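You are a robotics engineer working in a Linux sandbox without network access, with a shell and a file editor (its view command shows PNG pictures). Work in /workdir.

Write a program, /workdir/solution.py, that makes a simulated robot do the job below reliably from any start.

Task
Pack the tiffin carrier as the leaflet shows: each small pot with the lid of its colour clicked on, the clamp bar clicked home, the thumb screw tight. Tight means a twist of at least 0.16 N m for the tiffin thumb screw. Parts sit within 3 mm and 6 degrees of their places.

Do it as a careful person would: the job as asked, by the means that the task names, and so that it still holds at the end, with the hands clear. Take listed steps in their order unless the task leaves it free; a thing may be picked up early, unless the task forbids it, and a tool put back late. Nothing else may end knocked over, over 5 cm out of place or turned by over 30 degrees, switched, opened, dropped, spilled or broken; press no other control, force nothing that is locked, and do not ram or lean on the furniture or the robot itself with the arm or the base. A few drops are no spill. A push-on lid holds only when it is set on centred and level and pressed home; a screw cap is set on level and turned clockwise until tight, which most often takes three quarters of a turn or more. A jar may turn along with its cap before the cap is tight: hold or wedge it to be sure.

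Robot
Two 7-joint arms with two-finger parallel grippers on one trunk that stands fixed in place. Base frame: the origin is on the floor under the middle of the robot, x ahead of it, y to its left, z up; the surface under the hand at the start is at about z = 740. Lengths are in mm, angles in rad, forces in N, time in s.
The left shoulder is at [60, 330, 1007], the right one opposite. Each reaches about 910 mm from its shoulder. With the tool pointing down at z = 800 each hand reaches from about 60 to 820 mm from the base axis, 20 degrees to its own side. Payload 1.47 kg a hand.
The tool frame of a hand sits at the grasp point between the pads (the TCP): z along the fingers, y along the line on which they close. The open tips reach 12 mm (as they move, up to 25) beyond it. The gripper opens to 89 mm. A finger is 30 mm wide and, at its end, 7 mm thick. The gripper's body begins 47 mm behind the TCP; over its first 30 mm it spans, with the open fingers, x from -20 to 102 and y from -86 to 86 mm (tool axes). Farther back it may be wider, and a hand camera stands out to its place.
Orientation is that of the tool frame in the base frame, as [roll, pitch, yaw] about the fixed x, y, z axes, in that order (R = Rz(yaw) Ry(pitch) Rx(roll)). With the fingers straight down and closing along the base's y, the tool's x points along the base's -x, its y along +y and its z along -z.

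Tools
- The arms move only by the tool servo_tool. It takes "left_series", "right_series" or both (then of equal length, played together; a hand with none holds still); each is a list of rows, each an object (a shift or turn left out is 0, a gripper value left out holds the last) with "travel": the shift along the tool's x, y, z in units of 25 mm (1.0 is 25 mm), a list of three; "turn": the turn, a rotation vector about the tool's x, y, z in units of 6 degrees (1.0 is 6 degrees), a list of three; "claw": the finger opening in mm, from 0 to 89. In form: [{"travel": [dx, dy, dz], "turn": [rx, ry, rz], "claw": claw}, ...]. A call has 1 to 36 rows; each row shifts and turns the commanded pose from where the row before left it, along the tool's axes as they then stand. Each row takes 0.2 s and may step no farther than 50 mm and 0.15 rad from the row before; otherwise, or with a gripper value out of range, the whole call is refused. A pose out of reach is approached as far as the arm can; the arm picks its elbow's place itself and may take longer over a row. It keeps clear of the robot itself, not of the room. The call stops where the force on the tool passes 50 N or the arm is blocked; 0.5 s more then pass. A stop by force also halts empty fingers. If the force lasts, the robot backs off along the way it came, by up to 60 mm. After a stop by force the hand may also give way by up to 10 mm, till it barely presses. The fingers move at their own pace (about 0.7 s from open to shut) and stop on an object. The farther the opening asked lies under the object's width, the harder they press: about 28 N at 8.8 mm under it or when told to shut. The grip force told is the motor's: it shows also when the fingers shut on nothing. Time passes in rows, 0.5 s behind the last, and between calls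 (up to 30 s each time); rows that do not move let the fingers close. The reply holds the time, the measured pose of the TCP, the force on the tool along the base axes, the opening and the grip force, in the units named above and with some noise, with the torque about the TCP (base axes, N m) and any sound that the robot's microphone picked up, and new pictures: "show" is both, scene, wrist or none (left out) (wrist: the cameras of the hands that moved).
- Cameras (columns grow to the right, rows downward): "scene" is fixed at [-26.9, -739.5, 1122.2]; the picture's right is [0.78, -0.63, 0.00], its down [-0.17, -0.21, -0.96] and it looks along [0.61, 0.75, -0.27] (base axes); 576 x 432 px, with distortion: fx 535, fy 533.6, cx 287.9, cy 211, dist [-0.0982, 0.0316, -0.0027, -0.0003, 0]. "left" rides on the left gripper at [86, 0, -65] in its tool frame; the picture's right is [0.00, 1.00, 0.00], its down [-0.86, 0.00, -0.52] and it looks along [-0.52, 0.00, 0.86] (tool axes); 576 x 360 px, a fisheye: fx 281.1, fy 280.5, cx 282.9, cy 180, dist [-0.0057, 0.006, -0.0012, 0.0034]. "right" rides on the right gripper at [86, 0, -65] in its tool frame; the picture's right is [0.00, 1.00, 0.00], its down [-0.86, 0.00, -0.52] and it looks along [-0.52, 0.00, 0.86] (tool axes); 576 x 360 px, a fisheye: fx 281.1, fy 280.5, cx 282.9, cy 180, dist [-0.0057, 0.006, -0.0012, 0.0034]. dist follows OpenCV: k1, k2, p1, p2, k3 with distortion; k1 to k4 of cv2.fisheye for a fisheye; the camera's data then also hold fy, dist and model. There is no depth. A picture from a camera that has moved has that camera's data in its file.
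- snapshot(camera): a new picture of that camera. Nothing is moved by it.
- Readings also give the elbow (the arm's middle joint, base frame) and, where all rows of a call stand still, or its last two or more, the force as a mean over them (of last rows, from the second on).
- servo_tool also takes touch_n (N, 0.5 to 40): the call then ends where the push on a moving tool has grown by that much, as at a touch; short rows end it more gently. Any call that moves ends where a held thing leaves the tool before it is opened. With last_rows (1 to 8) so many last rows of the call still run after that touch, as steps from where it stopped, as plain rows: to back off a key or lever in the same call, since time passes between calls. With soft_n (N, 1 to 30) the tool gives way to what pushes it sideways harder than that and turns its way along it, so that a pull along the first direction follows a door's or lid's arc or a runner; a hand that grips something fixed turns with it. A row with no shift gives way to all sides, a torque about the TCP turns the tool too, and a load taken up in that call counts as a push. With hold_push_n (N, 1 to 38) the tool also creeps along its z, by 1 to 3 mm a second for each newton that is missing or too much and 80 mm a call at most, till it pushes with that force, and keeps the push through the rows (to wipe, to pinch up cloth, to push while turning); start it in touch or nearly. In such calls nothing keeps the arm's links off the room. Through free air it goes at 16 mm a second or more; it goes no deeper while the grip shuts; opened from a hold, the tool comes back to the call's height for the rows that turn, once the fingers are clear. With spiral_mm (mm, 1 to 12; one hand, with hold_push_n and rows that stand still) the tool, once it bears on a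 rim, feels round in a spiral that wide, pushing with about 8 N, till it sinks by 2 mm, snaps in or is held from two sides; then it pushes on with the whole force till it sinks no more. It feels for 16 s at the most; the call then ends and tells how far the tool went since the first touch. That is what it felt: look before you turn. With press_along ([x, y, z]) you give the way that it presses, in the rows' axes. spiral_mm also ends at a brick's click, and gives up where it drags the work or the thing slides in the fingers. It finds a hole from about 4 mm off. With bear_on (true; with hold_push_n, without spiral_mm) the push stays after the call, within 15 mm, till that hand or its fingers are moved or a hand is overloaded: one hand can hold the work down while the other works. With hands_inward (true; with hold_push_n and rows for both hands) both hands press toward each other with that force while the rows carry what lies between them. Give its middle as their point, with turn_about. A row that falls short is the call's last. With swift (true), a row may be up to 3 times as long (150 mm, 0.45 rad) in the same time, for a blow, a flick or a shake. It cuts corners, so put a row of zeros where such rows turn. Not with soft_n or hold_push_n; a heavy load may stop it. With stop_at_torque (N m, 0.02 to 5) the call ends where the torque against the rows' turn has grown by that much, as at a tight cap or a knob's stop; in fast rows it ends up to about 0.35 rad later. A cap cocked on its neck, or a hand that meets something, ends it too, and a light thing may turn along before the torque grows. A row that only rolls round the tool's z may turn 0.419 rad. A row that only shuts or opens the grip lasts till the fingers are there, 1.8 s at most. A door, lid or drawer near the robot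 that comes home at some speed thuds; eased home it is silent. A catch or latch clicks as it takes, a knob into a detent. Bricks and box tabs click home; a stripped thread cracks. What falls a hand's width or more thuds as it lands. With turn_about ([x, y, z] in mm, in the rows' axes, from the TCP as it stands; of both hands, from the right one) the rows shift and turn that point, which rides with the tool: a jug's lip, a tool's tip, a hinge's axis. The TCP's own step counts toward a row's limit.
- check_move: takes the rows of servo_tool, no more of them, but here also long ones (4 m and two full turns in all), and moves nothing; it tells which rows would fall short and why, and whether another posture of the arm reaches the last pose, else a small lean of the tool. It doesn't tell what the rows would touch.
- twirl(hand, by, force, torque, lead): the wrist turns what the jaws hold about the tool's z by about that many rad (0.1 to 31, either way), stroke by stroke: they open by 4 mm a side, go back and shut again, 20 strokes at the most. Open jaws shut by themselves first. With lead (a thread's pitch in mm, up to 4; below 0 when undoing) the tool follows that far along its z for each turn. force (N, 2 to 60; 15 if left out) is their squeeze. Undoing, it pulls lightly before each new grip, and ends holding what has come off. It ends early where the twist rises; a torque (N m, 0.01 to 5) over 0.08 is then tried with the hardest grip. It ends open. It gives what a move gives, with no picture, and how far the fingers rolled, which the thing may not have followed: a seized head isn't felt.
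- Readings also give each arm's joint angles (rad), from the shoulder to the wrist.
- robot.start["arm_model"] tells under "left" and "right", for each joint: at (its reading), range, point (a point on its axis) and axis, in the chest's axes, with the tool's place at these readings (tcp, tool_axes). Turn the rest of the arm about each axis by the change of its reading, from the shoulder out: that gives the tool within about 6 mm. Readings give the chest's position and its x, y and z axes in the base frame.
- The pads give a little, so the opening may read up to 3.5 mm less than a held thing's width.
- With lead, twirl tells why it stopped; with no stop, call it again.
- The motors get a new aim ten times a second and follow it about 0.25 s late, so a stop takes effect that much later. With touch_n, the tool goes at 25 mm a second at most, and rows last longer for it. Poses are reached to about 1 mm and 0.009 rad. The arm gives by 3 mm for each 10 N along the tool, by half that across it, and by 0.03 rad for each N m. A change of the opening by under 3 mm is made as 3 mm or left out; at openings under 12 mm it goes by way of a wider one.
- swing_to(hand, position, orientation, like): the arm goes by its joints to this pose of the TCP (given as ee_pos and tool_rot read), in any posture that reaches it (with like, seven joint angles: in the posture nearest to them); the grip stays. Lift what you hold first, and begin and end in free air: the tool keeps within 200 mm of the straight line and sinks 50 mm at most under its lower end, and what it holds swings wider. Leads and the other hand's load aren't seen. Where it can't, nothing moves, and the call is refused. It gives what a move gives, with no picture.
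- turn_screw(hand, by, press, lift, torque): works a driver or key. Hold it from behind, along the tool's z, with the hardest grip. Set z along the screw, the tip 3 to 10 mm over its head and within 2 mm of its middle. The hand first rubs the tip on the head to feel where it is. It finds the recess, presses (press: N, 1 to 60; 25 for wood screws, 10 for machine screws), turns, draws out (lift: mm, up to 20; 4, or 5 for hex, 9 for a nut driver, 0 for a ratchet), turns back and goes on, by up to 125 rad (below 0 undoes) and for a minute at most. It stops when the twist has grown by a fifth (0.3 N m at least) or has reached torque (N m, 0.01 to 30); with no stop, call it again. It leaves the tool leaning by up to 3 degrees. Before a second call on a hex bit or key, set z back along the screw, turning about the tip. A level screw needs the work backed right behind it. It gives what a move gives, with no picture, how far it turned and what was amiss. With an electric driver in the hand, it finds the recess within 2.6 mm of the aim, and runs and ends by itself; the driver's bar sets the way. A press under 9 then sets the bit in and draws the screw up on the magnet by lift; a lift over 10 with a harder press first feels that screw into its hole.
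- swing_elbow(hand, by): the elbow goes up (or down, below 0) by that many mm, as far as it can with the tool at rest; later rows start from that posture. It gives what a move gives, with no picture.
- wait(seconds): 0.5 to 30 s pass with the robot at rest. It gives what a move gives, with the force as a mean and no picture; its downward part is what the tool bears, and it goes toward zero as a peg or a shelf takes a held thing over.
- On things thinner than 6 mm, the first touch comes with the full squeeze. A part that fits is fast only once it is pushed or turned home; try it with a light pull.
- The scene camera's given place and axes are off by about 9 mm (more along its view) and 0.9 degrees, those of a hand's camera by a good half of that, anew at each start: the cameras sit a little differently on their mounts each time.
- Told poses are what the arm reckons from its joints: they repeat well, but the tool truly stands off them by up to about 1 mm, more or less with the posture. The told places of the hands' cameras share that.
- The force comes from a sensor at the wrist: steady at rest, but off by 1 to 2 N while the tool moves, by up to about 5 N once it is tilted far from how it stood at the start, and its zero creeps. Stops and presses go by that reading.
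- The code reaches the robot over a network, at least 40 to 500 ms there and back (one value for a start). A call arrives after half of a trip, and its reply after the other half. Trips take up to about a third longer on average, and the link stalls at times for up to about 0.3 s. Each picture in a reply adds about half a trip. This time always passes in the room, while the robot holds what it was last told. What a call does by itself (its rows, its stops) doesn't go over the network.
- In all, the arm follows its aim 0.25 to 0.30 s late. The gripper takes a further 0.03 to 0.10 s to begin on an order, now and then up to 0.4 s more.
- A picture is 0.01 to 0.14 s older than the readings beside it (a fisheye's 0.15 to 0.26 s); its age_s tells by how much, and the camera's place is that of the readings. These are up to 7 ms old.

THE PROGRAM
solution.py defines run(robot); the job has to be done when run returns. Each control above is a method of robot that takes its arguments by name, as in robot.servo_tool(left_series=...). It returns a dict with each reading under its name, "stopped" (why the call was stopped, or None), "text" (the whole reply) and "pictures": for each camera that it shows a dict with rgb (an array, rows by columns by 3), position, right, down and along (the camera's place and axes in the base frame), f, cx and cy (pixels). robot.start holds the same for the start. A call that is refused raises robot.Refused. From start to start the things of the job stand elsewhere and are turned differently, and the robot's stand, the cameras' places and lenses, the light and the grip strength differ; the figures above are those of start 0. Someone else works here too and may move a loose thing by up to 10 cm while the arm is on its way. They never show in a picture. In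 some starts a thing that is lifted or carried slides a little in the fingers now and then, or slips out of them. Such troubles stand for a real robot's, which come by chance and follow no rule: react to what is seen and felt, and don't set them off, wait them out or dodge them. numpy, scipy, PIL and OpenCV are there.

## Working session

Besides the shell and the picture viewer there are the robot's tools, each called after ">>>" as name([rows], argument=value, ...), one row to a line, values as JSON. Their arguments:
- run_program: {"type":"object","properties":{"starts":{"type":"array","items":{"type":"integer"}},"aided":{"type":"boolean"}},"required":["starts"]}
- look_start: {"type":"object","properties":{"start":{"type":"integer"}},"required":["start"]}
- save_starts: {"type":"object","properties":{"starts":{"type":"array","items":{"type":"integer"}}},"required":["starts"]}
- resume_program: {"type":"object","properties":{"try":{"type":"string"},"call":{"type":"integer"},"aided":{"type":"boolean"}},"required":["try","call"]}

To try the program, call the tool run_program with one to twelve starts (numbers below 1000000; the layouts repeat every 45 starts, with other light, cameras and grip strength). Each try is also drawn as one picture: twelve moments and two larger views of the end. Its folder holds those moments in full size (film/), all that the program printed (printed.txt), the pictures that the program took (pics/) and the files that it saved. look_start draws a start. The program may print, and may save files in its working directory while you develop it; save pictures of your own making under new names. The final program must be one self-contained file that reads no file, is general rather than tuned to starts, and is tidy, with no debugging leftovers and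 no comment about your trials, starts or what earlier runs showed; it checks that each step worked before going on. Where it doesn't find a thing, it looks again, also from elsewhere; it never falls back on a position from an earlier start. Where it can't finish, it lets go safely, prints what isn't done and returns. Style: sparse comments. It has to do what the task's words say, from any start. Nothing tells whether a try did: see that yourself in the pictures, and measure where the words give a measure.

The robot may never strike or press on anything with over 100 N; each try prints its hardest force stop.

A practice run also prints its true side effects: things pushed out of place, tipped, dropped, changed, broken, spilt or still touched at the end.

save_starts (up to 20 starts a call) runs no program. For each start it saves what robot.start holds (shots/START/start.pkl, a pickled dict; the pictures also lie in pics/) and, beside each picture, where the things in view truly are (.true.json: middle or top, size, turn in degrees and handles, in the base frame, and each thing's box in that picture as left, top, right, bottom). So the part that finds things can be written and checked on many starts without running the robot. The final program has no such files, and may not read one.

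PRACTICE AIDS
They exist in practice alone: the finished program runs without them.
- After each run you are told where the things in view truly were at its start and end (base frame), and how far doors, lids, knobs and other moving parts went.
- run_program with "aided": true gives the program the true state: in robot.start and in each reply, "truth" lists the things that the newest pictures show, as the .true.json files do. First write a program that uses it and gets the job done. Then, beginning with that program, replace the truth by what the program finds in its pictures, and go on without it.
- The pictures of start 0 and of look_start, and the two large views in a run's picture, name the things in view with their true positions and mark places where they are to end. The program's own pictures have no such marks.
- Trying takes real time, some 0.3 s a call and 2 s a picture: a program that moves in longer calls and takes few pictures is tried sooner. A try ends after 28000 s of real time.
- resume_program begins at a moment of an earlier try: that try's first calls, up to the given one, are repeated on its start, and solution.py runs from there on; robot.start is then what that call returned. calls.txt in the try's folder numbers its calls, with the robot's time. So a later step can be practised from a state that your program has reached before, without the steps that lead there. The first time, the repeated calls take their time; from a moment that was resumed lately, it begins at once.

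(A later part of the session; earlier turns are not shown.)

View /workdir/dev/a.png

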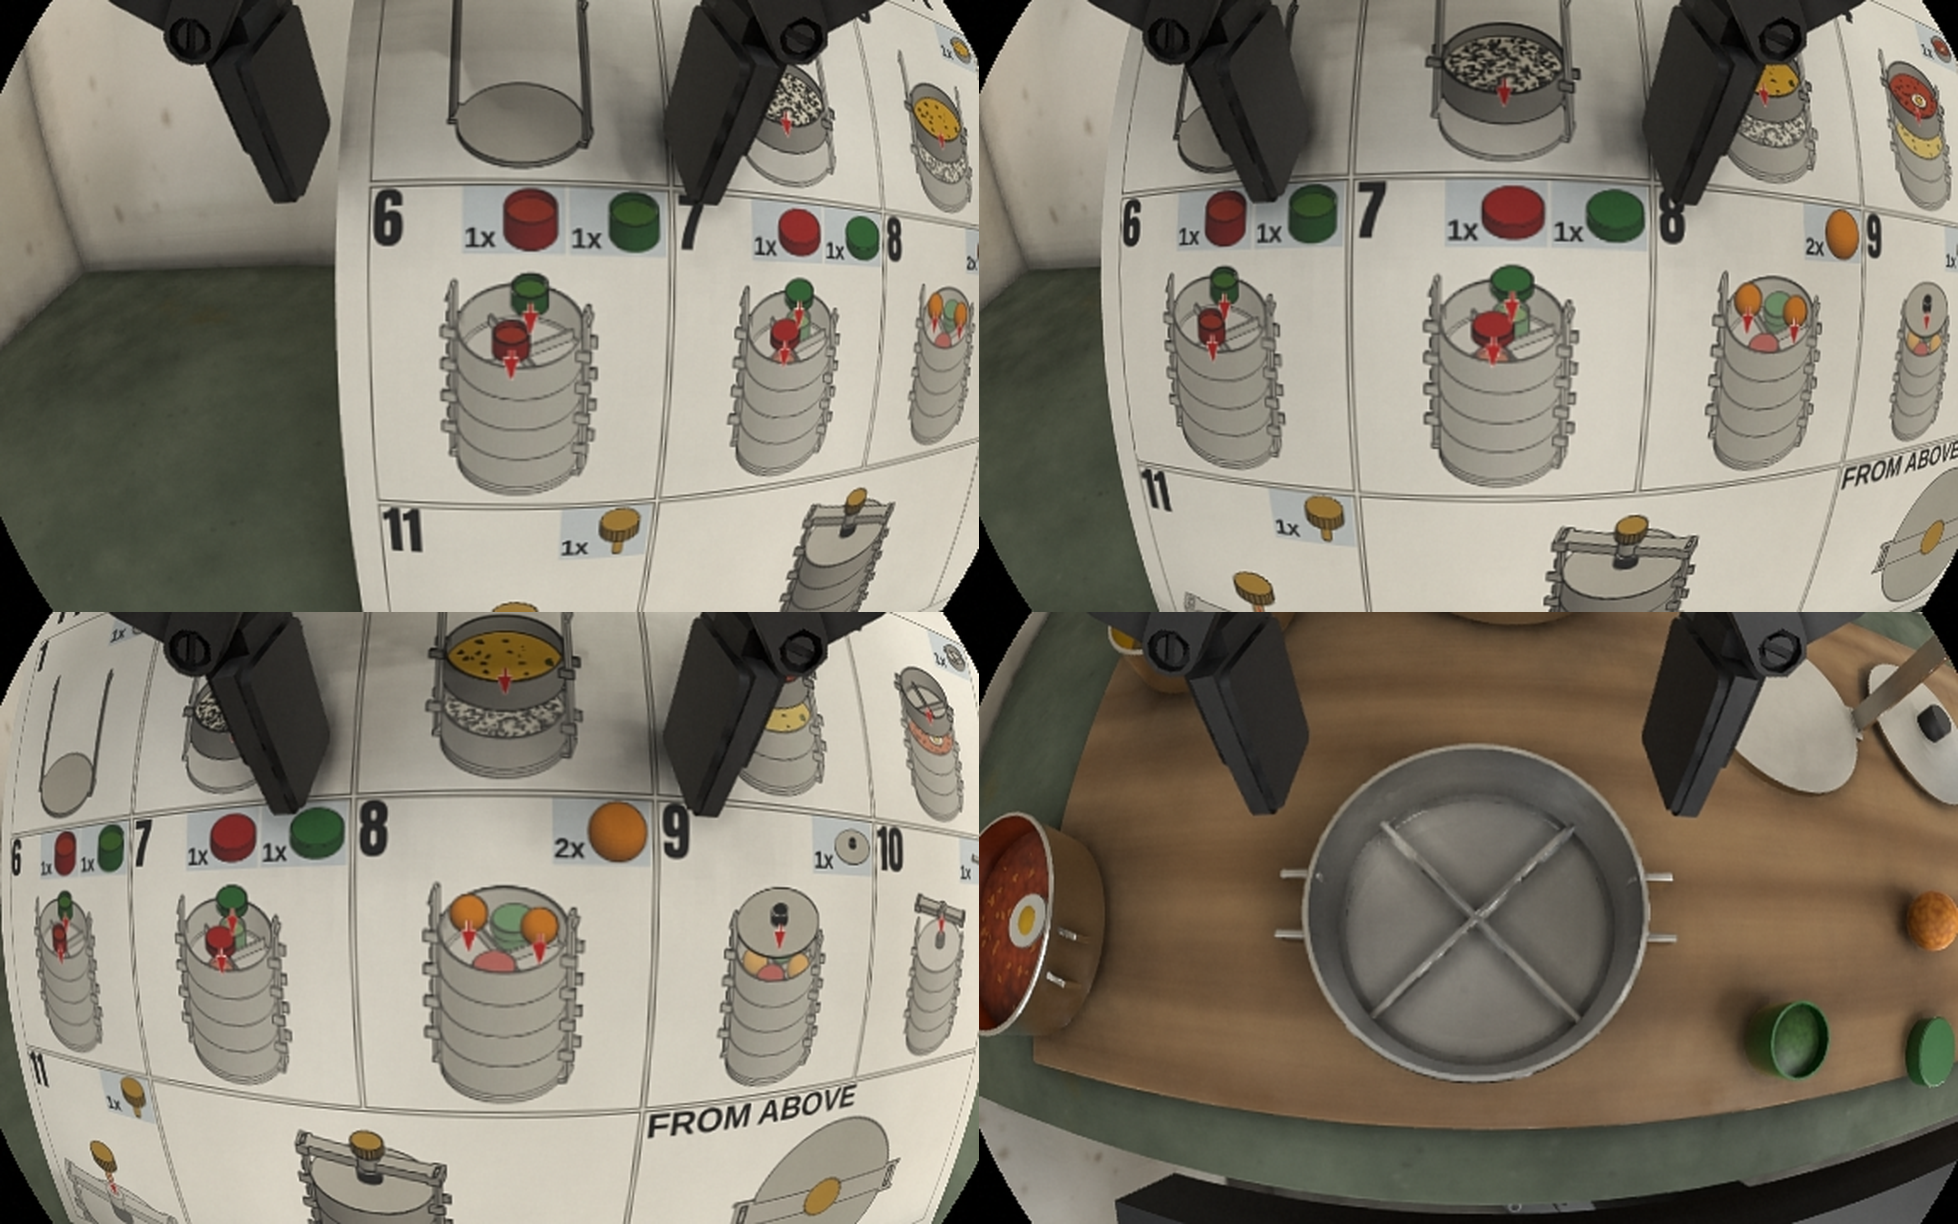

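```bash
cd /workdir; python3 - <<'E'
from PIL import Image
import pickle, json
im=Image.new('RGB',(480*4,240*5))
for i in range(20):
    s=pickle.load(open(f'shots/{i}/start.pkl','rb')); P=s['pictures']
    p=P['left' if i%2 else 'right']
    im.paste(Image.fromarray(p['rgb']).crop((48,20,528,260)).rotate(180),(480*(i%4),240*(i//4)))
    print(i,[ (round(P[c]['f']),round(P[c]['cx']),P[c]['model'][0]) for c in('left','right')], s['left_ee_pos'], s['right_ee_pos'], s['left_joint angles'][6], s['right_joint angles'][6])
im.save('dev/d.png')
E
```

```text
0 [(281, 283, 'f'), (281, 283, 'f')] [358.4, 156.9, 1085.8] [362.5, -146.4, 1116.2] -2.417 -2.424
1 [(281, 283, 'f'), (281, 283, 'f')] [426.1, 180.7, 1062.5] [375.1, -112.6, 1104.3] -2.594 -2.447
2 [(281, 283, 'f'), (281, 283, 'f')] [361.8, 288.5, 1111.5] [486.9, -87.4, 1019.0] -2.328 -2.618
3 [(281, 283, 'f'), (281, 283, 'f')] [380.0, 94.0, 1099.5] [429.5, -172.9, 1036.5] -2.456 -2.442
4 [(281, 283, 'f'), (281, 283, 'f')] [554.5, 323.1, 1016.0] [371.1, -124.5, 1085.3] -2.566 -2.421
5 [(281, 283, 'f'), (281, 283, 'f')] [459.4, 244.2, 1041.5] [439.6, -144.4, 1022.9] -2.651 -2.473
6 [(281, 283, 'f'), (281, 283, 'f')] [387.9, 53.6, 1081.4] [387.2, -253.4, 1069.4] -2.445 -2.539
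7 [(281, 283, 'f'), (281, 283, 'f')] [437.8, 150.0, 1060.7] [436.0, -155.5, 1055.9] -2.653 -2.44
8 [(281, 283, 'f'), (281, 283, 'f')] [434.7, 375.6, 1034.1] [517.2, -99.0, 1020.3] 2.8 -2.632
9 [(281, 283, 'f'), (281, 283, 'f')] [382.8, 260.4, 1059.2] [500.2, -86.5, 1024.4] -2.407 -2.611
10 [(281, 283, 'f'), (281, 283, 'f')] [354.1, 167.2, 1115.7] [435.7, -156.3, 1035.6] -2.419 -2.447
11 [(281, 283, 'f'), (281, 283, 'f')] [385.0, 256.7, 1095.7] [368.2, -134.3, 1086.3] -2.566 -2.426
12 [(281, 283, 'f'), (281, 283, 'f')] [417.6, 199.5, 1016.3] [429.3, -172.4, 1033.5] -2.704 -2.442
13 [(281, 283, 'f'), (281, 283, 'f')] [419.7, 195.0, 1070.6] [439.2, -146.1, 1053.6] -2.702 -2.445
14 [(281, 283, 'f'), (281, 283, 'f')] [368.1, 135.1, 1101.1] [355.9, -163.8, 1091.0] -2.515 -2.419
15 [(281, 283, 'f'), (281, 283, 'f')] [463.4, -6.7, 1032.8] [400.1, -353.4, 1064.6] -2.424 -2.557
16 [(281, 283, 'f'), (281, 283, 'f')] [425.9, 266.3, 1028.3] [390.1, -32.8, 1049.5] -2.731 -2.416
17 [(281, 283, 'f'), (281, 283, 'f')] [362.6, 148.3, 1115.6] [426.9, -178.5, 1038.5] -2.429 -2.436
18 [(281, 283, 'f'), (281, 283, 'f')] [443.1, 135.4, 1061.8] [407.9, -218.8, 1038.3] -2.578 -2.412
19 [(281, 283, 'f'), (281, 283, 'f')] [465.4, 460.5, 1071.2] [493.7, -79.3, 1046.8] 2.587 -2.604
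```

View /workdir/dev/d.png

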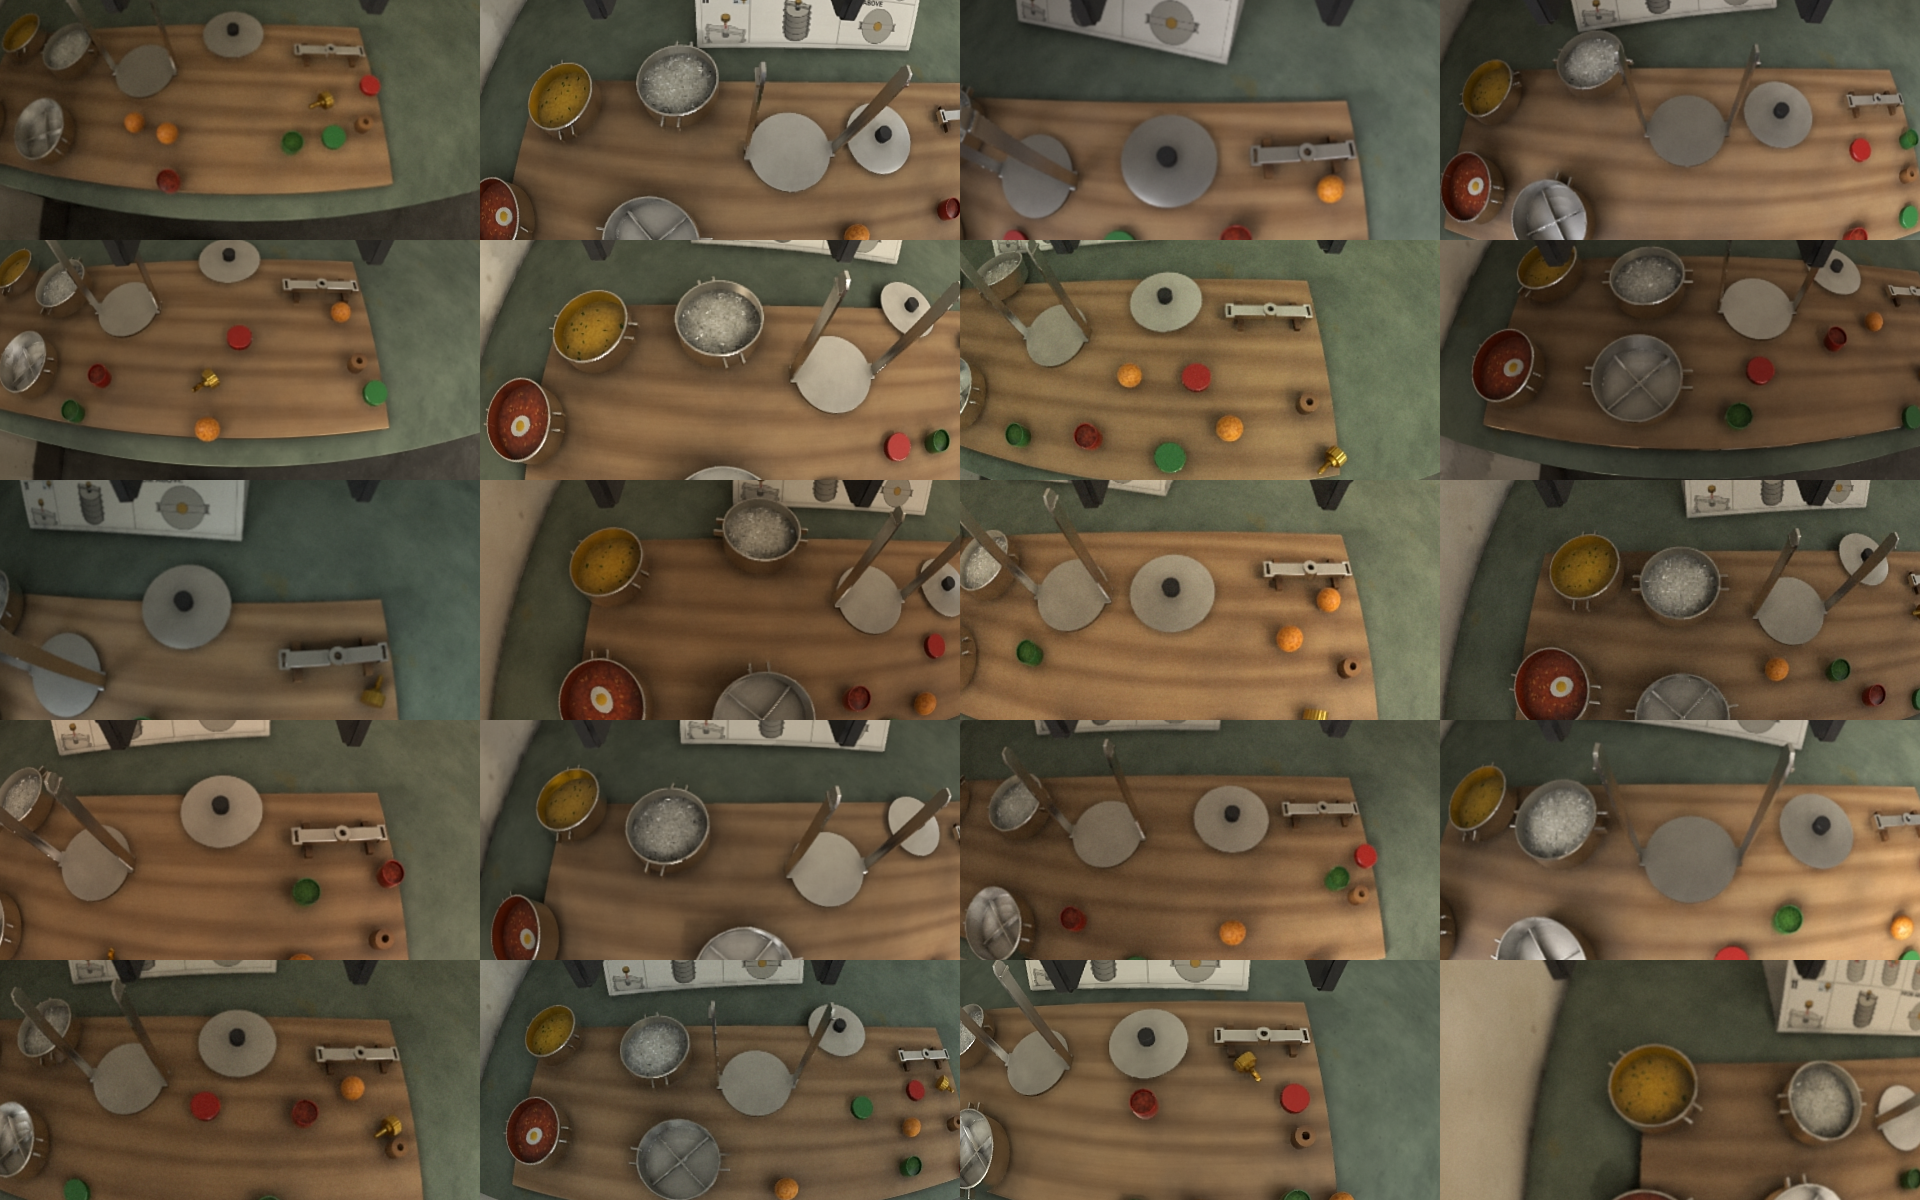

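```bash
cd /workdir; mkdir -p src; cat > src/a_head.py <<'E'
"""Packs the tiffin carrier in the order of its leaflet. Lengths in mm, angles in rad, base frame."""
import cv2
import numpy as np
from scipy import ndimage
from scipy.optimize import least_squares
from scipy.spatial.transform import Rotation

rad, norm = np.radians, np.linalg.norm
UP = np.array([0.0, 0.0, 1.0])
DOWN = np.diag([-1.0, 1.0, -1.0])


class Trouble(Exception):
    pass


def turn(vector):
    return cv2.Rodrigues(np.asarray(vector, float))[0]


def rotvec(R):
    return Rotation.from_matrix(R).as_rotvec()


def spin(angle):
    return turn(UP * angle)


def heading(angle):
    return np.array([np.cos(angle), np.sin(angle), 0.0])


def bearing(v):
    return np.arctan2(v[1], v[0])


def wrap(angle, period=2 * np.pi):
    return (angle + period / 2) % period - period / 2


def unit(v):
    return v / norm(v)


def at(p, z):
    return np.array([p[0], p[1], z], float)


def down(yaw):
    """Fingers down, the camera looking towards this bearing."""
    return spin(yaw) @ DOWN


def yaw_of(R):
    return bearing(R[:, 1]) - np.pi / 2


def align(a, b):
    """The smallest turn that takes direction a to direction b."""
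    axis = np.cross(a, b)
    return turn(axis / max(norm(axis), 1e-9) * np.arctan2(norm(axis), a @ b))
E
cat > src/c_arm.py <<'E'


# ---------------------------------------------------------------- arms

class Arm:
    def __init__(self, robot, side, state):
        self.robot, self.side, self.state = robot, side, state
        model = robot.start['arm_model'][side]
        chest = np.array(robot.start['chest position'])
        self.rest, self.limits = np.array(model['at']), np.array(model['range'])
        self.points = np.array(model['point']) + chest
        self.axes = np.array([unit(np.array(a)) for a in model['axis']])
        self.tcp = np.array(model['tcp']) + chest
        self.tool = Rotation.from_matrix(np.array(model['tool_axes']).T).as_matrix()
        self.shoulder = self.points[0]
        self.mount = np.zeros(7)

    def reading(self, name):
        return np.array(self.state[f'{self.side}_{name}'], float)

    p = property(lambda self: self.reading('ee_pos'))
    R = property(lambda self: Rotation.from_euler('xyz', self.reading('tool_rot')).as_matrix())
    q = property(lambda self: self.reading('joint angles'))
    width = property(lambda self: float(self.reading('width')))
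    force = property(lambda self: self.reading('ft_force'))

    def call(self, control, **args):
        reply = getattr(self.robot, control)(**args)
        self.state.update(reply)
        return reply

    def chain(self, q):
        R, t, points, axes = np.eye(3), np.zeros(3), [], []
        for point, axis, change in zip(self.points, self.axes, q - self.rest):
            points.append(R @ point + t)
            axes.append(R @ axis)
            step = turn(axis * change)
            R, t = R @ step, t + R @ (point - step @ point)
        return R @ self.tcp + t, R @ self.tool, np.array(points), np.array(axes)

    def solve(self, p, R, q):
        """Joint angles near q for this pose, the last joint unbounded; None if out of reach."""
        q = q.copy()
        for _ in range(40):
            here, axes_here, points, axes = self.chain(q)
            error = np.r_[(p - here) / 300, rotvec(R @ axes_here.T)]
            if norm(error) < 1e-3:
                return q
            J = np.c_[np.cross(axes, here - points) / 300, axes].T
            step = J.T @ np.linalg.solve(J @ J.T + 2e-3 * np.eye(6), error)
            q += step * min(1, 0.4 / np.abs(step).max())
            q[:6] = np.clip(q[:6], self.limits[:6, 0], self.limits[:6, 1])
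        return None

    def path(self, p, R, step=45.0, laps=0, start=None):
        """Poses along a straight line, the turn split into a lean and a roll about the tool's z."""
        p0, R0 = start or (self.p, self.R)
        lean = rotvec(align(R0[:, 2], R[:, 2]))
        roll = rotvec((turn(lean) @ R0).T @ R)[2] + 2 * np.pi * laps
        n = int(max(1, np.ceil(norm(p - p0) / step), np.ceil(np.hypot(norm(lean), roll) / 0.14)))
        return [(p0 + (p - p0) * s, turn(lean * s) @ R0 @ spin(roll * s)) for s in np.arange(1, n + 1) / n]

    def follow(self, poses, q):
        for p, R in poses[len(poses) % 3 or 3:][::3] + poses[-1:]:
            q = self.solve(p, R, q)
            if q is None:
                break
        return q

    def play(self, poses, claw=None, **options):
        for first in range(0, len(poses), 36):
            p0, R0, rows = self.p, self.R, []
            if first:
                p0, R0 = poses[first - 1]
            for p, R in poses[first:first + 36]:
                rows.append({'travel': (R0.T @ (p - p0) / 25).tolist(), 'turn': (rotvec(R0.T @ R) / rad(6)).tolist()})
                p0, R0 = p, R
            if claw is not None:
                rows[0]['claw'] = float(claw)
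            reply = self.rows(rows, **options)
            if reply['stopped']:
                break
        return reply

    def rows(self, rows, **options):
        return self.call('servo_tool', **{self.side + '_series': rows}, **options)

    def go(self, p, R=None, step=45.0, claw=None, **options):
        """Straight to a pose, rolling the way that keeps the last joint within its range."""
        p, R = np.array(p, float), self.R if R is None else R
        laps = 0
        if norm(rotvec(self.R.T @ R)) > 0.1 or norm((p - self.p)[:2]) > 30:
            q = self.follow(self.path(p, R), self.q)
            if q is not None and abs(q[6]) > np.pi:
                _, tool, _, axes = self.chain(q)
                laps = -int(np.sign(q[6] * (axes[6] @ tool[:, 2])))
        return self.play(self.path(p, R, step, laps), claw, **options)

    def grip(self, opening):
        return self.rows([{'claw': float(np.clip(opening, 0, 89))}])
E
cat > dev/t1.py <<'E'


import pickle
def brief(a, tag=''):
    s=a.state
    print(tag, 'p',a.p,'rot',a.reading('tool_rot'),'F',a.force,'T',a.reading('torque'),'w',a.width,'q',a.q,'el',a.reading('elbow'),s['stopped'])
def run(robot):
    np.set_printoptions(precision=3,suppress=True,linewidth=200)
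    st=dict(robot.start)
    L,Rr=Arm(robot,'left',st),Arm(robot,'right',st)
    shots=[]
    def snap(a,tag):
        a.call('wait',seconds=0.5)
        r=robot.snapshot(camera=a.side)
        shots.append(dict(tag=tag,side=a.side,pic=r['pictures'][a.side],p=a.p,R=a.R,w=a.width,truth=r.get('truth')))
        brief(a,tag)
    for a,sg,spot in((L,1,[400,400]),(Rr,-1,[380,-150])):
        a.go(at(spot,1050),down(sg*rad(45)))
        brief(a,'start')
        for y in (45,135,225,300):
            a.go(at(spot,960),down(sg*rad(y)))
            snap(a,f'cal{y}')
        a.go(at(spot,850),down(sg*rad(200)))
        snap(a,'low')
    a=Rr
    for i in range(4):
        a.rows([{}]); brief(a,'still')
    for i in range(4):
        a.go([380,-100,800],down(rad(-90))); brief(a,'conv')
    for d in (0.3,0.3,0.6,1,-0.3,-0.3):
        a.rows([{'travel':[d/25,0,0]}]); brief(a,f'dx{d}')
    a.go([370,-100,800],down(rad(0)))
    for w in (89,60,42,34,20,0):
        a.grip(w)
        a.go([370,-100,785])
        r=a.go([370,-100,755],step=1,touch_n=4); brief(a,f'touch{w}')
        r=a.call('wait',seconds=0.5); brief(a,'  w')
        a.go([370,-100,800])
    print(r['text'])
    a.grip(89)
    # bar, holder, screw from close by
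    for p,y in(([520,-255,815],0),([485,-215,815],-90),([450,-255,815],-180),([485,-300,815],-270),([360,-270,815],0),([290,-300,815],-90),([320,-230,815],-270),([417,-276,815],-270),([329,-164,815],-200),([329,9,815],-100)):
        a.go(p,down(rad(y))); snap(a,'near')
    a.go([380,-150,1000])
    for p,y in(([450,90,990],0),([450,90,990],-90),([450,90,990],-180),([450,90,990],-270),([470,50,980],-30)):
        a.go(p,down(rad(y))); snap(a,'frame')
    a.go([380,-250,1050],down(rad(-90)))
    a=L
    for p,y in(([320,265,840],90),([320,265,840],180),([340,265,840],270),([520,249,840],90),([512,433,840],180),([310,513,840],270)):
        a.go(p,down(rad(y))); snap(a,'tin')
    pickle.dump(shots,open('shots.pkl','wb'))
E
cat src/a_head.py src/c_arm.py dev/t1.py > solution.py
```

```text
(no output)
```

>>> run_program(starts=[1], aided=true)

```text
start 1: the program ran to its end; ended at 211 s after 143 calls; force stops 0; side effects: none; picture: runs/005_start1/film.png
truly, at the start (base frame, mm): rice tin middle [543.0, 249.0, 774.0], turned 177.0 degrees; dal tin middle [512.0, 433.0, 774.0], turned -154.0 degrees; egg curry tin middle [310.0, 513.0, 774.0], turned -103.0 degrees; divided tin middle [320.0, 265.0, 774.0], turned -90.0 degrees; chutney pot middle [267.0, 128.0, 764.0], turned 131.0 degrees; laddoo middle [288.0, -330.0, 768.0], turned 47.0 degrees; pickle pot middle [329.0, -164.0, 764.0], turned -161.0 degrees; laddoo middle [321.0, 9.0, 768.0], turned 168.0 degrees; tiffin lid middle [463.0, -56.0, 765.0], turned 86.0 degrees; chutney pot lid middle [247.0, 6.0, 758.0], turned 12.0 degrees; pickle pot lid middle [417.0, -276.0, 758.0], turned -28.0 degrees; tiffin clamp bar middle [485.0, -255.0, 770.0], turned -90.0 degrees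; tiffin thumb screw middle [273.0, -255.0, 767.0], turned 116.0 degrees; tiffin frame middle [450.0, 90.0, 856.0], turned -90.0 degrees; tiffin parts board middle [400.0, 90.0, 757.0], turned -90.0 degrees; tiffin leaflet middle [737.0, 22.0, 873.0], turned -89.0 degrees
truly, at the end (base frame, mm): rice tin middle [543.0, 249.0, 774.0], turned 177.0 degrees; dal tin middle [512.0, 433.0, 774.0], turned -154.0 degrees; egg curry tin middle [310.0, 513.0, 774.0], turned -103.0 degrees; divided tin middle [320.0, 265.0, 774.0], turned -90.0 degrees; chutney pot middle [267.0, 128.0, 764.0], turned 131.0 degrees; laddoo middle [288.0, -330.0, 768.0], turned 47.0 degrees; pickle pot middle [272.0, -185.0, 764.0], turned -163.0 degrees; laddoo middle [321.0, 9.0, 768.0], turned 168.0 degrees; tiffin lid middle [463.0, -56.0, 765.0], turned 86.0 degrees; chutney pot lid middle [247.0, 6.0, 758.0], turned 12.0 degrees; pickle pot lid middle [417.0, -276.0, 758.0], turned -28.0 degrees; tiffin clamp bar middle [485.0, -255.0, 770.0], turned -90.0 degrees; tiffin thumb screw middle [275.0, -254.0, 767.0], turned 26.0 degrees; tiffin frame middle [450.0, 90.0, 856.0], turned -90.0 degrees; tiffin parts board middle [400.0, 90.0, 757.0], turned -90.0 degrees
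  ] w 88.8 q [-0.571 -0.105  0.737  2.628  0.129  0.595  1.632] el [  86.  -305.2 1302.1] None
near p [ 329.8 -164.7  814.6] rot [ 3.138 -0.002 -0.344] F [-0.1  0.  -0.1] T [-0.01 -0.01  0.01] w 88.8 q [-0.11  -0.281  0.714  2.77   0.314  0.613  0.668] el [  21.1 -291.  1299.9] None
near p [328.9   8.6 815.8] rot [ 3.14  -0.002  1.402] F [ 0.  -0.1  0. ] T [ 0.01 -0.02  0.  ] w 88.8 q [ 0.038  0.195  0.855  2.37  -0.244  0.654 -0.321] el [ 149.1 -286.9 1288.1] None
frame p [451.3  89.6 988.8] rot [-3.14  -0.007  3.134] F [ 0.1 -0.3 -0.1] T [0.05 0.01 0.  ] w 88.8 q [ 0.239  0.438  0.735  1.518 -0.295  1.306 -2.128] el [ 206.9 -258.1 1256.2] None
frame p [450.4  90.1 991. ] rot [3.141 0.002 1.576] F [-0.1 -0.1 -0.1] T [ 0.02 -0.03  0.01] w 88.8 q [ 0.421  0.38   0.497  1.525 -0.187  1.286 -0.634] el [ 188.1 -245.  1261.9] None
frame p [450.   90.1 989.7] rot [-3.14  -0.002 -0.002] F [ 0.  -0.2 -0.1] T [ 0.02 -0.01  0.01] w 88.8 q [ 0.59   0.349  0.284  1.538 -0.101  1.265  0.89 ] el [ 175.  -235.7 1265.1] None
frame p [449.8  90.1 989.4] rot [-3.14   0.002 -1.566] F [ 0.  -0.1  0.1] T [0.02 0.   0.  ] w 88.8 q [ 0.75   0.339  0.089  1.541 -0.03   1.262  2.407] el [ 163.9 -227.  1266.1] None
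frame p [470.4  50.4 980.5] rot [ 3.138 -0.002  2.613] F [ 0.1  0.1 -0.1] T [-0.01  0.    0.  ] w 88.8 q [ 0.209  0.351  0.641  1.625 -0.216  1.236 -1.723] el [ 191.  -269.9 1268.1] None
tin p [319.8 265.2 839.8] rot [ 3.14   0.    -1.569] F [-0.8  0.1 -0.7] T [ 0.   -0.11  0.  ] w 88.8 q [ 0.492 -0.517 -0.284  2.906 -0.204  0.747 -1.176] el [ -22.   391.2 1286.9] None
tin p [319.3 265.1 839.4] rot [ 3.142 -0.002 -0.007] F [-0.3 -0.1 -0.6] T [ 0.02 -0.03  0.  ] w 88.8 q [ 0.204 -0.506  0.047  2.913  0.033  0.731  0.215] el [ -33.9  347.  1289.2] None
tin p [340.8 265.3 840. ] rot [3.138 0.002 1.571] F [-0.7 -0.1 -0.7] T [ 0.01 -0.1   0.  ] w 88.8 q [-0.105 -0.438  0.365  2.845  0.234  0.721  1.623] el [ -18.1  303.1 1293. ] None
tin p [520.3 249.  839.8] rot [ 3.135  0.    -1.567] F [-0.8  0.5 -0.7] T [-0.07 -0.1  -0.01] w 88.8 q [-0.012  0.182  0.188  2.217 -0.049  0.754 -1.356] el [ 164.1  321.1 1285.9] None
tin p [511.9 433.3 839.6] rot [ 3.141  0.    -0.005] F [-0.5  0.2 -0.7] T [-0.02 -0.07  0.  ] w 88.8 q [-0.129  0.164 -0.096  2.239  0.023  0.738 -0.246] el [ 158.  348. 1288.] None
tin p [309.6 512.1 839.4] rot [ 3.136 -0.002  1.567] F [-0.4  0.4 -0.8] T [-0.06 -0.04  0.  ] w 88.8 q [-0.421 -0.339 -0.225  2.784 -0.115  0.686  1.021] el [   9.9  320.9 1299.9] None
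```

```bash
cd /workdir; ls runs/005_start1; sed -n 1,62p runs/005_start1/printed.txt | cut -c1-190
```

```text
calls.txt
film
film.png
pics
printed.txt
shots.pkl
solution.py
start p [ 400.5  399.2 1049.7] rot [ 3.135  0.002 -2.358] F [ 0.   0.  -0.4] T [0.   0.01 0.  ] w 88.8 q [ 0.634 -0.586 -0.632  2.218 -0.342  1.428 -2.22 ] el [ -23.9  430.  1274.8] None
cal45 p [400.1 399.  960.6] rot [-3.136 -0.003 -2.358] F [-0.3 -0.2 -0.1] T [ 0.04 -0.02  0.  ] w 88.8 q [ 0.639 -0.569 -0.738  2.443 -0.4    1.169 -2.21 ] el [ -20.   432.9 1274.7] None
cal135 p [400.  400.5 960. ] rot [-3.142 -0.002 -0.786] F [-0.1  0.1  0. ] T [-0.01 -0.01  0.  ] w 88.8 q [ 0.298 -0.459 -0.454  2.457 -0.216  1.11  -0.801] el [ -17.2  378.1 1291. ] None
cal225 p [400.2 401.3 960.2] rot [ 3.14  -0.002  0.794] F [ 0.3 -0.2 -0.2] T [0.03 0.06 0.  ] w 88.8 q [ 0.026 -0.419 -0.211  2.461 -0.096  1.091  0.67 ] el [ -11.9  342.9 1296. ] None
cal300 p [399.4 400.1 960.2] rot [3.141 0.    2.091] F [-0.2 -0.3  0.1] T [ 0.05 -0.02  0.  ] w 88.8 q [-0.208 -0.412  0.003  2.463  0.002  1.089  1.887] el [  -6.8  316.  1297. ] None
low p [399.5 400.6 849.2] rot [-3.138  0.005  0.351] F [-0.2 -0.3 -0.1] T [ 0.05 -0.02  0.01] w 88.8 q [ 0.04  -0.22  -0.25   2.641 -0.086  0.723  0.211] el [  45.8  342.9 1303.9] None
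start p [ 379.6 -149.5 1050.4] rot [-3.142 -0.003  2.349] F [-0.5  0.3 -0.3] T [-0.03 -0.06 -0.01] w 88.8 q [ 0.796 -0.393 -0.234  2.176 -0.089  1.351 -1.751] el [  23.1 -385.  1297. ] None
cal45 p [ 380.1 -150.7  959.5] rot [ 3.14  -0.002  2.361] F [-0.4  0.2 -0.1] T [-0.03 -0.06  0.  ] w 88.8 q [ 0.785 -0.349 -0.253  2.403 -0.094  1.079 -1.77 ] el [  31.9 -376.  1300. ] None
cal135 p [ 380.4 -149.3  959.3] rot [3.138 0.005 0.787] F [-0.5  0.2  0. ] T [-0.02 -0.07  0.  ] w 88.8 q [ 0.539 -0.33  -0.021  2.398 -0.012  1.079 -0.264] el [  22.1 -354.  1300.9] None
cal225 p [ 380.  -150.   960.4] rot [-3.14   0.002 -0.786] F [-0.2  0.2  0.1] T [-0.02 -0.03 -0.01] w 88.8 q [ 0.335 -0.342  0.162  2.402  0.063  1.079  1.243] el [   9.9 -338.  1300.1] None
cal300 p [ 380.1 -150.5  960.5] rot [-3.141  0.004 -2.093] F [-0.1  0.1  0. ] T [ 0.   -0.01 -0.01] w 88.8 q [ 0.122 -0.363  0.354  2.402  0.143  1.084  2.482] el [  -0.2 -318.9 1298.1] None
low p [ 380.  -150.3  850.2] rot [ 3.136 -0.002 -0.353] F [-0.4  0.   0.1] T [ 0.   -0.07  0.  ] w 88.8 q [ 0.323 -0.154  0.192  2.574  0.037  0.721  0.838] el [  63.  -318.1 1303.9] None
still p [ 380.  -150.3  850.2] rot [ 3.136 -0.002 -0.353] F [-0.4 -0.1  0.1] T [ 0.01 -0.06 -0.01] w 88.8 q [ 0.323 -0.154  0.192  2.574  0.037  0.721  0.838] el [  63.  -318.1 1303.9] None
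still p [ 380.  -150.3  850.2] rot [ 3.136 -0.002 -0.353] F [-0.3 -0.1  0.1] T [ 0.02 -0.05 -0.01] w 88.8 q [ 0.323 -0.154  0.192  2.574  0.037  0.721  0.838] el [  63.  -318.1 1303.9] None
still p [ 380.  -150.3  850.2] rot [ 3.136 -0.002 -0.353] F [-0.3 -0.1  0.2] T [ 0.02 -0.05  0.  ] w 88.8 q [ 0.323 -0.154  0.192  2.574  0.037  0.721  0.838] el [  63.  -318.1 1303.9] None
still p [ 380.  -150.3  850.2] rot [ 3.136 -0.002 -0.353] F [-0.3  0.   0.1] T [ 0.   -0.05  0.  ] w 88.8 q [ 0.323 -0.154  0.192  2.574  0.037  0.721  0.838] el [  63.  -318.1 1303.9] None
conv p [380.2 -99.4 800. ] rot [ 3.138 -0.002  1.576] F [-0.3  0.1  0.1] T [ 0.   -0.03 -0.01] w 88.8 q [ 0.415  0.065  0.206  2.522 -0.024  0.555 -0.934] el [ 119.8 -292.1 1296.1] None
conv p [ 379.9 -100.7  799.9] rot [ 3.138 -0.004  1.573] F [-0.2  0.   0.1] T [ 0.01 -0.02 -0.01] w 88.8 q [ 0.415  0.061  0.204  2.525 -0.023  0.553 -0.934] el [ 118.9 -291.8 1295.9] None
conv p [ 380.4 -100.4  800.3] rot [-3.134  0.     1.564] F [-0.1  0.1  0. ] T [-0.01 -0.01  0.  ] w 88.8 q [ 0.415  0.066  0.204  2.513 -0.017  0.569 -0.93 ] el [ 121.1 -292.  1295.9] None
conv p [ 379.4 -100.   799.8] rot [3.142 0.005 1.575] F [-0.1 -0.3  0.2] T [ 0.05 -0.01 -0.01] w 88.8 q [ 0.417  0.065  0.206  2.519 -0.031  0.562 -0.923] el [ 120.1 -292.  1296.1] None
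dx0.3 p [379.3 -99.9 799.8] rot [3.141 0.005 1.572] F [-0.3  0.   0. ] T [ 0.   -0.04 -0.01] w 88.8 q [ 0.419  0.065  0.206  2.519 -0.031  0.562 -0.923] el [ 120.1 -292.  1296.1] None
dx0.3 p [379.7 -98.7 799.8] rot [3.141 0.005 1.572] F [-0.4  0.   0. ] T [ 0.01 -0.06 -0.01] w 88.8 q [ 0.419  0.066  0.206  2.515 -0.033  0.564 -0.922] el [ 120.  -291.1 1296.2] None
dx0.6 p [379.7 -98.8 799.8] rot [3.141 0.005 1.572] F [-0.4 -0.1  0. ] T [ 0.02 -0.05  0.  ] w 88.8 q [ 0.419  0.066  0.206  2.515 -0.033  0.564 -0.922] el [ 120.  -291.1 1296.2] None
dx1 p [379.4 -97.4 800.1] rot [3.141 0.005 1.572] F [-0.3  0.  -0.2] T [ 0.   -0.05  0.  ] w 88.8 q [ 0.421  0.068  0.208  2.515 -0.033  0.564 -0.916] el [ 121.1 -291.1 1295.9] None
dx-0.3 p [379.4 -97.5 800. ] rot [3.141 0.005 1.572] F [-0.3  0.  -0.2] T [ 0.   -0.05 -0.01] w 88.8 q [ 0.421  0.068  0.208  2.515 -0.033  0.564 -0.918] el [ 121.1 -291.1 1295.9] None
dx-0.3 p [379.4 -97.5 800. ] rot [3.141 0.005 1.572] F [-0.4  0.  -0.2] T [ 0.01 -0.06  0.  ] w 88.8 q [ 0.421  0.068  0.208  2.515 -0.033  0.564 -0.918] el [ 121.1 -291.1 1295.9] None
touch89 p [370.3 -99.8 764.5] rot [ 3.141  0.002 -3.14 ] F [-0.3 -0.2  0.1] T [ 0.03 -0.04 -0.01] w 88.8 q [ 0.356  0.154  0.269  2.557 -0.099  0.435 -2.431] el [ 143.9 -284.1 1289.1] stoppe
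  w p [370.4 -99.7 764.6] rot [ 3.141  0.002 -3.14 ] F [-0.3 -0.1 -0.1] T [ 0.02 -0.04  0.  ] w 88.8 q [ 0.356  0.154  0.269  2.559 -0.099  0.435 -2.431] el [ 143.9 -284.1 1289.1] None
touch60 p [ 370.4 -100.   773.4] rot [3.141 0.002 3.142] F [-0.5  0.   0.4] T [ 0.01 -0.07 -0.02] w 59.9 q [ 0.344  0.126  0.284  2.557 -0.08   0.463 -2.445] el [ 137.2 -287.1 1291. ] stoppe
  w p [ 370.  -100.9  773.3] rot [3.141 0.002 3.142] F [-0.3  0.   0.2] T [ 0.01 -0.05 -0.01] w 59.9 q [ 0.342  0.124  0.284  2.56  -0.079  0.461 -2.447] el [ 136.1 -287.  1292. ] None
touch42 p [ 369.9 -100.2  776.1] rot [3.14  0.003 3.142] F [-0.1 -0.2  0.2] T [ 0.02 -0.02 -0.01] w 42.1 q [ 0.337  0.115  0.291  2.559 -0.075  0.471 -2.449] el [ 133.9 -288.  1292.1] stoppe
  w p [ 369.9 -100.2  776.2] rot [3.14  0.003 3.142] F [-0.2 -0.2  0.2] T [ 0.03 -0.03 -0.01] w 42.1 q [ 0.337  0.115  0.291  2.559 -0.075  0.469 -2.449] el [ 133.9 -288.  1292.1] None
touch34 p [ 370.5 -100.1  777. ] rot [3.14  0.003 3.142] F [-0.5 -0.1  0.2] T [ 0.01 -0.07  0.  ] w 34.0 q [ 0.332  0.113  0.295  2.557 -0.075  0.473 -2.45 ] el [ 134.1 -288.  1292. ] stoppe
  w p [ 370.5 -100.1  777. ] rot [ 3.14   0.003 -3.14 ] F [-0.3  0.1  0.3] T [-0.01 -0.06  0.  ] w 34.0 q [ 0.332  0.113  0.295  2.559 -0.075  0.473 -2.45 ] el [ 134.1 -288.  1292. ] None
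touch20 p [371.  -99.8 777.4] rot [ 3.14   0.003 -3.14 ] F [-0.2 -0.1  0.2] T [ 0.02 -0.05  0.01] w 20.0 q [ 0.328  0.113  0.3    2.555 -0.075  0.475 -2.45 ] el [ 134.1 -289.1 1291.9] stoppe
  w p [370.9 -99.9 777.4] rot [ 3.14   0.003 -3.14 ] F [-0.1 -0.1  0. ] T [ 0.02 -0.03  0.  ] w 20.0 q [ 0.328  0.113  0.3    2.557 -0.075  0.475 -2.45 ] el [ 134.1 -289.1 1291.9] None
touch0 p [ 370.6 -100.   776.7] rot [-3.142  0.    -3.14 ] F [-0.4 -0.2  0.5] T [ 0.02 -0.05  0.  ] w 0.0 q [ 0.323  0.117  0.304  2.555 -0.077  0.476 -2.449] el [ 134.8 -288.  1291.9] stopp
  w p [ 370.6 -100.   776.7] rot [-3.142  0.002 -3.14 ] F [-0.3 -0.1  0.1] T [ 0.01 -0.05 -0.01] w 0.0 q [ 0.323  0.117  0.304  2.555 -0.077  0.475 -2.449] el [ 134.8 -288.  1291.9] None
clock: 103.1
left_ee_pos: [399.5, 400.6, 849.3]
left_tool_rot: [-3.138, 0.005, 0.351]
left_ft_force: [-0.2, 0.1, -0.6]
left_mean force: [-0.29, 0.04, -0.56]
left_torque: [-0.02, -0.02, 0.0]
left_width: 88.8
left_grasp_force: 0.0
left_joint angles: [0.038, -0.222, -0.25, 2.641, -0.084, 0.723, 0.211]
left_elbow: [45.8, 342.9, 1303.9]
right_ee_pos: [370.6, -100.0, 776.7]
right_tool_rot: [-3.142, 0.002, -3.14]
right_ft_force: [-0.3, -0.1, 0.1]
right_mean force: [-0.31, 0.06, 0.2]
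right_torque: [0.01, -0.05, -0.01]
right_width: 0.0
right_grasp_force: 22.6
right_joint angles: [0.323, 0.117, 0.304, 2.555, -0.077, 0.475, -2.449]
right_elbow: [134.8, -288.0, 1291.9]
chest position: [-0.0, -0.1, 1007.0]
chest axes: [[1.0, 0.0, 0.0], [0.0, 1.0, 0.0], [0.0, 0.0, 1.0]]
near p [ 520.  -255.9  815.3] rot [ 3.14  -0.002  3.138] F [-0.1  0.   0. ] T [ 0.01 -0.03 -0.01] w 88.8 q [ 0.045  0.223  0.113  2.244 -0.037  0.677 -2.951] el [ 175.  -318.9 1281.1] None
near p [ 485.2 -214.7  815.1] rot [ 3.14  -0.002  1.574] F [-0.2  0.1  0. ] T [-0.01 -0.04 -0.01] w 88.8 q [ 0.255  0.152  0.01   2.346 -0.002  0.642 -1.309] el [ 153.1 -305.1 1288.9] None
near p [ 449.7 -254.8  814.9] rot [ 3.138  0.    -0.004] F [-0.2  0.1  0.1] T [ 0.   -0.04 -0.01] w 88.8 q [ 0.288  0.031 -0.096  2.501  0.     0.611  0.195] el [ 119.9 -317.  1298. ] None
```

```bash
cd /workdir; cat > dev/show.py <<'E'
import pickle,sys
from PIL import Image, ImageDraw
def sheet(ims,out,cols,sc=1.0,labels=None):
    ims=[Image.fromarray(i) if not isinstance(i,Image.Image) else i for i in ims]
    ims=[i.resize((int(i.width*sc),int(i.height*sc)),Image.LANCZOS) for i in ims]
    w=max(i.width for i in ims);h=max(i.height for i in ims)
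    o=Image.new('RGB',(w*cols,h*((len(ims)+cols-1)//cols)))
    for k,i in enumerate(ims):
        o.paste(i,(w*(k%cols),h*(k//cols)))
        if labels: ImageDraw.Draw(o).text((w*(k%cols)+3,h*(k//cols)+3),str(labels[k]),fill=(255,255,0))
    o.save(out)
if __name__=='__main__':
    S=pickle.load(open(sys.argv[1],'rb')); idx=eval(sys.argv[4])
    sheet([S[i]['pic']['rgb'][::-1,::-1].copy() for i in idx],'dev/a.png',int(sys.argv[2]),float(sys.argv[3]),[f"{i} {S[i]['tag']}" for i in idx])
E
python3 dev/show.py runs/005_start1/shots.pkl 3 1 "[10,11,12,14,15,16,17,20,21,22,23,24]"
```

```text
(no output)
```

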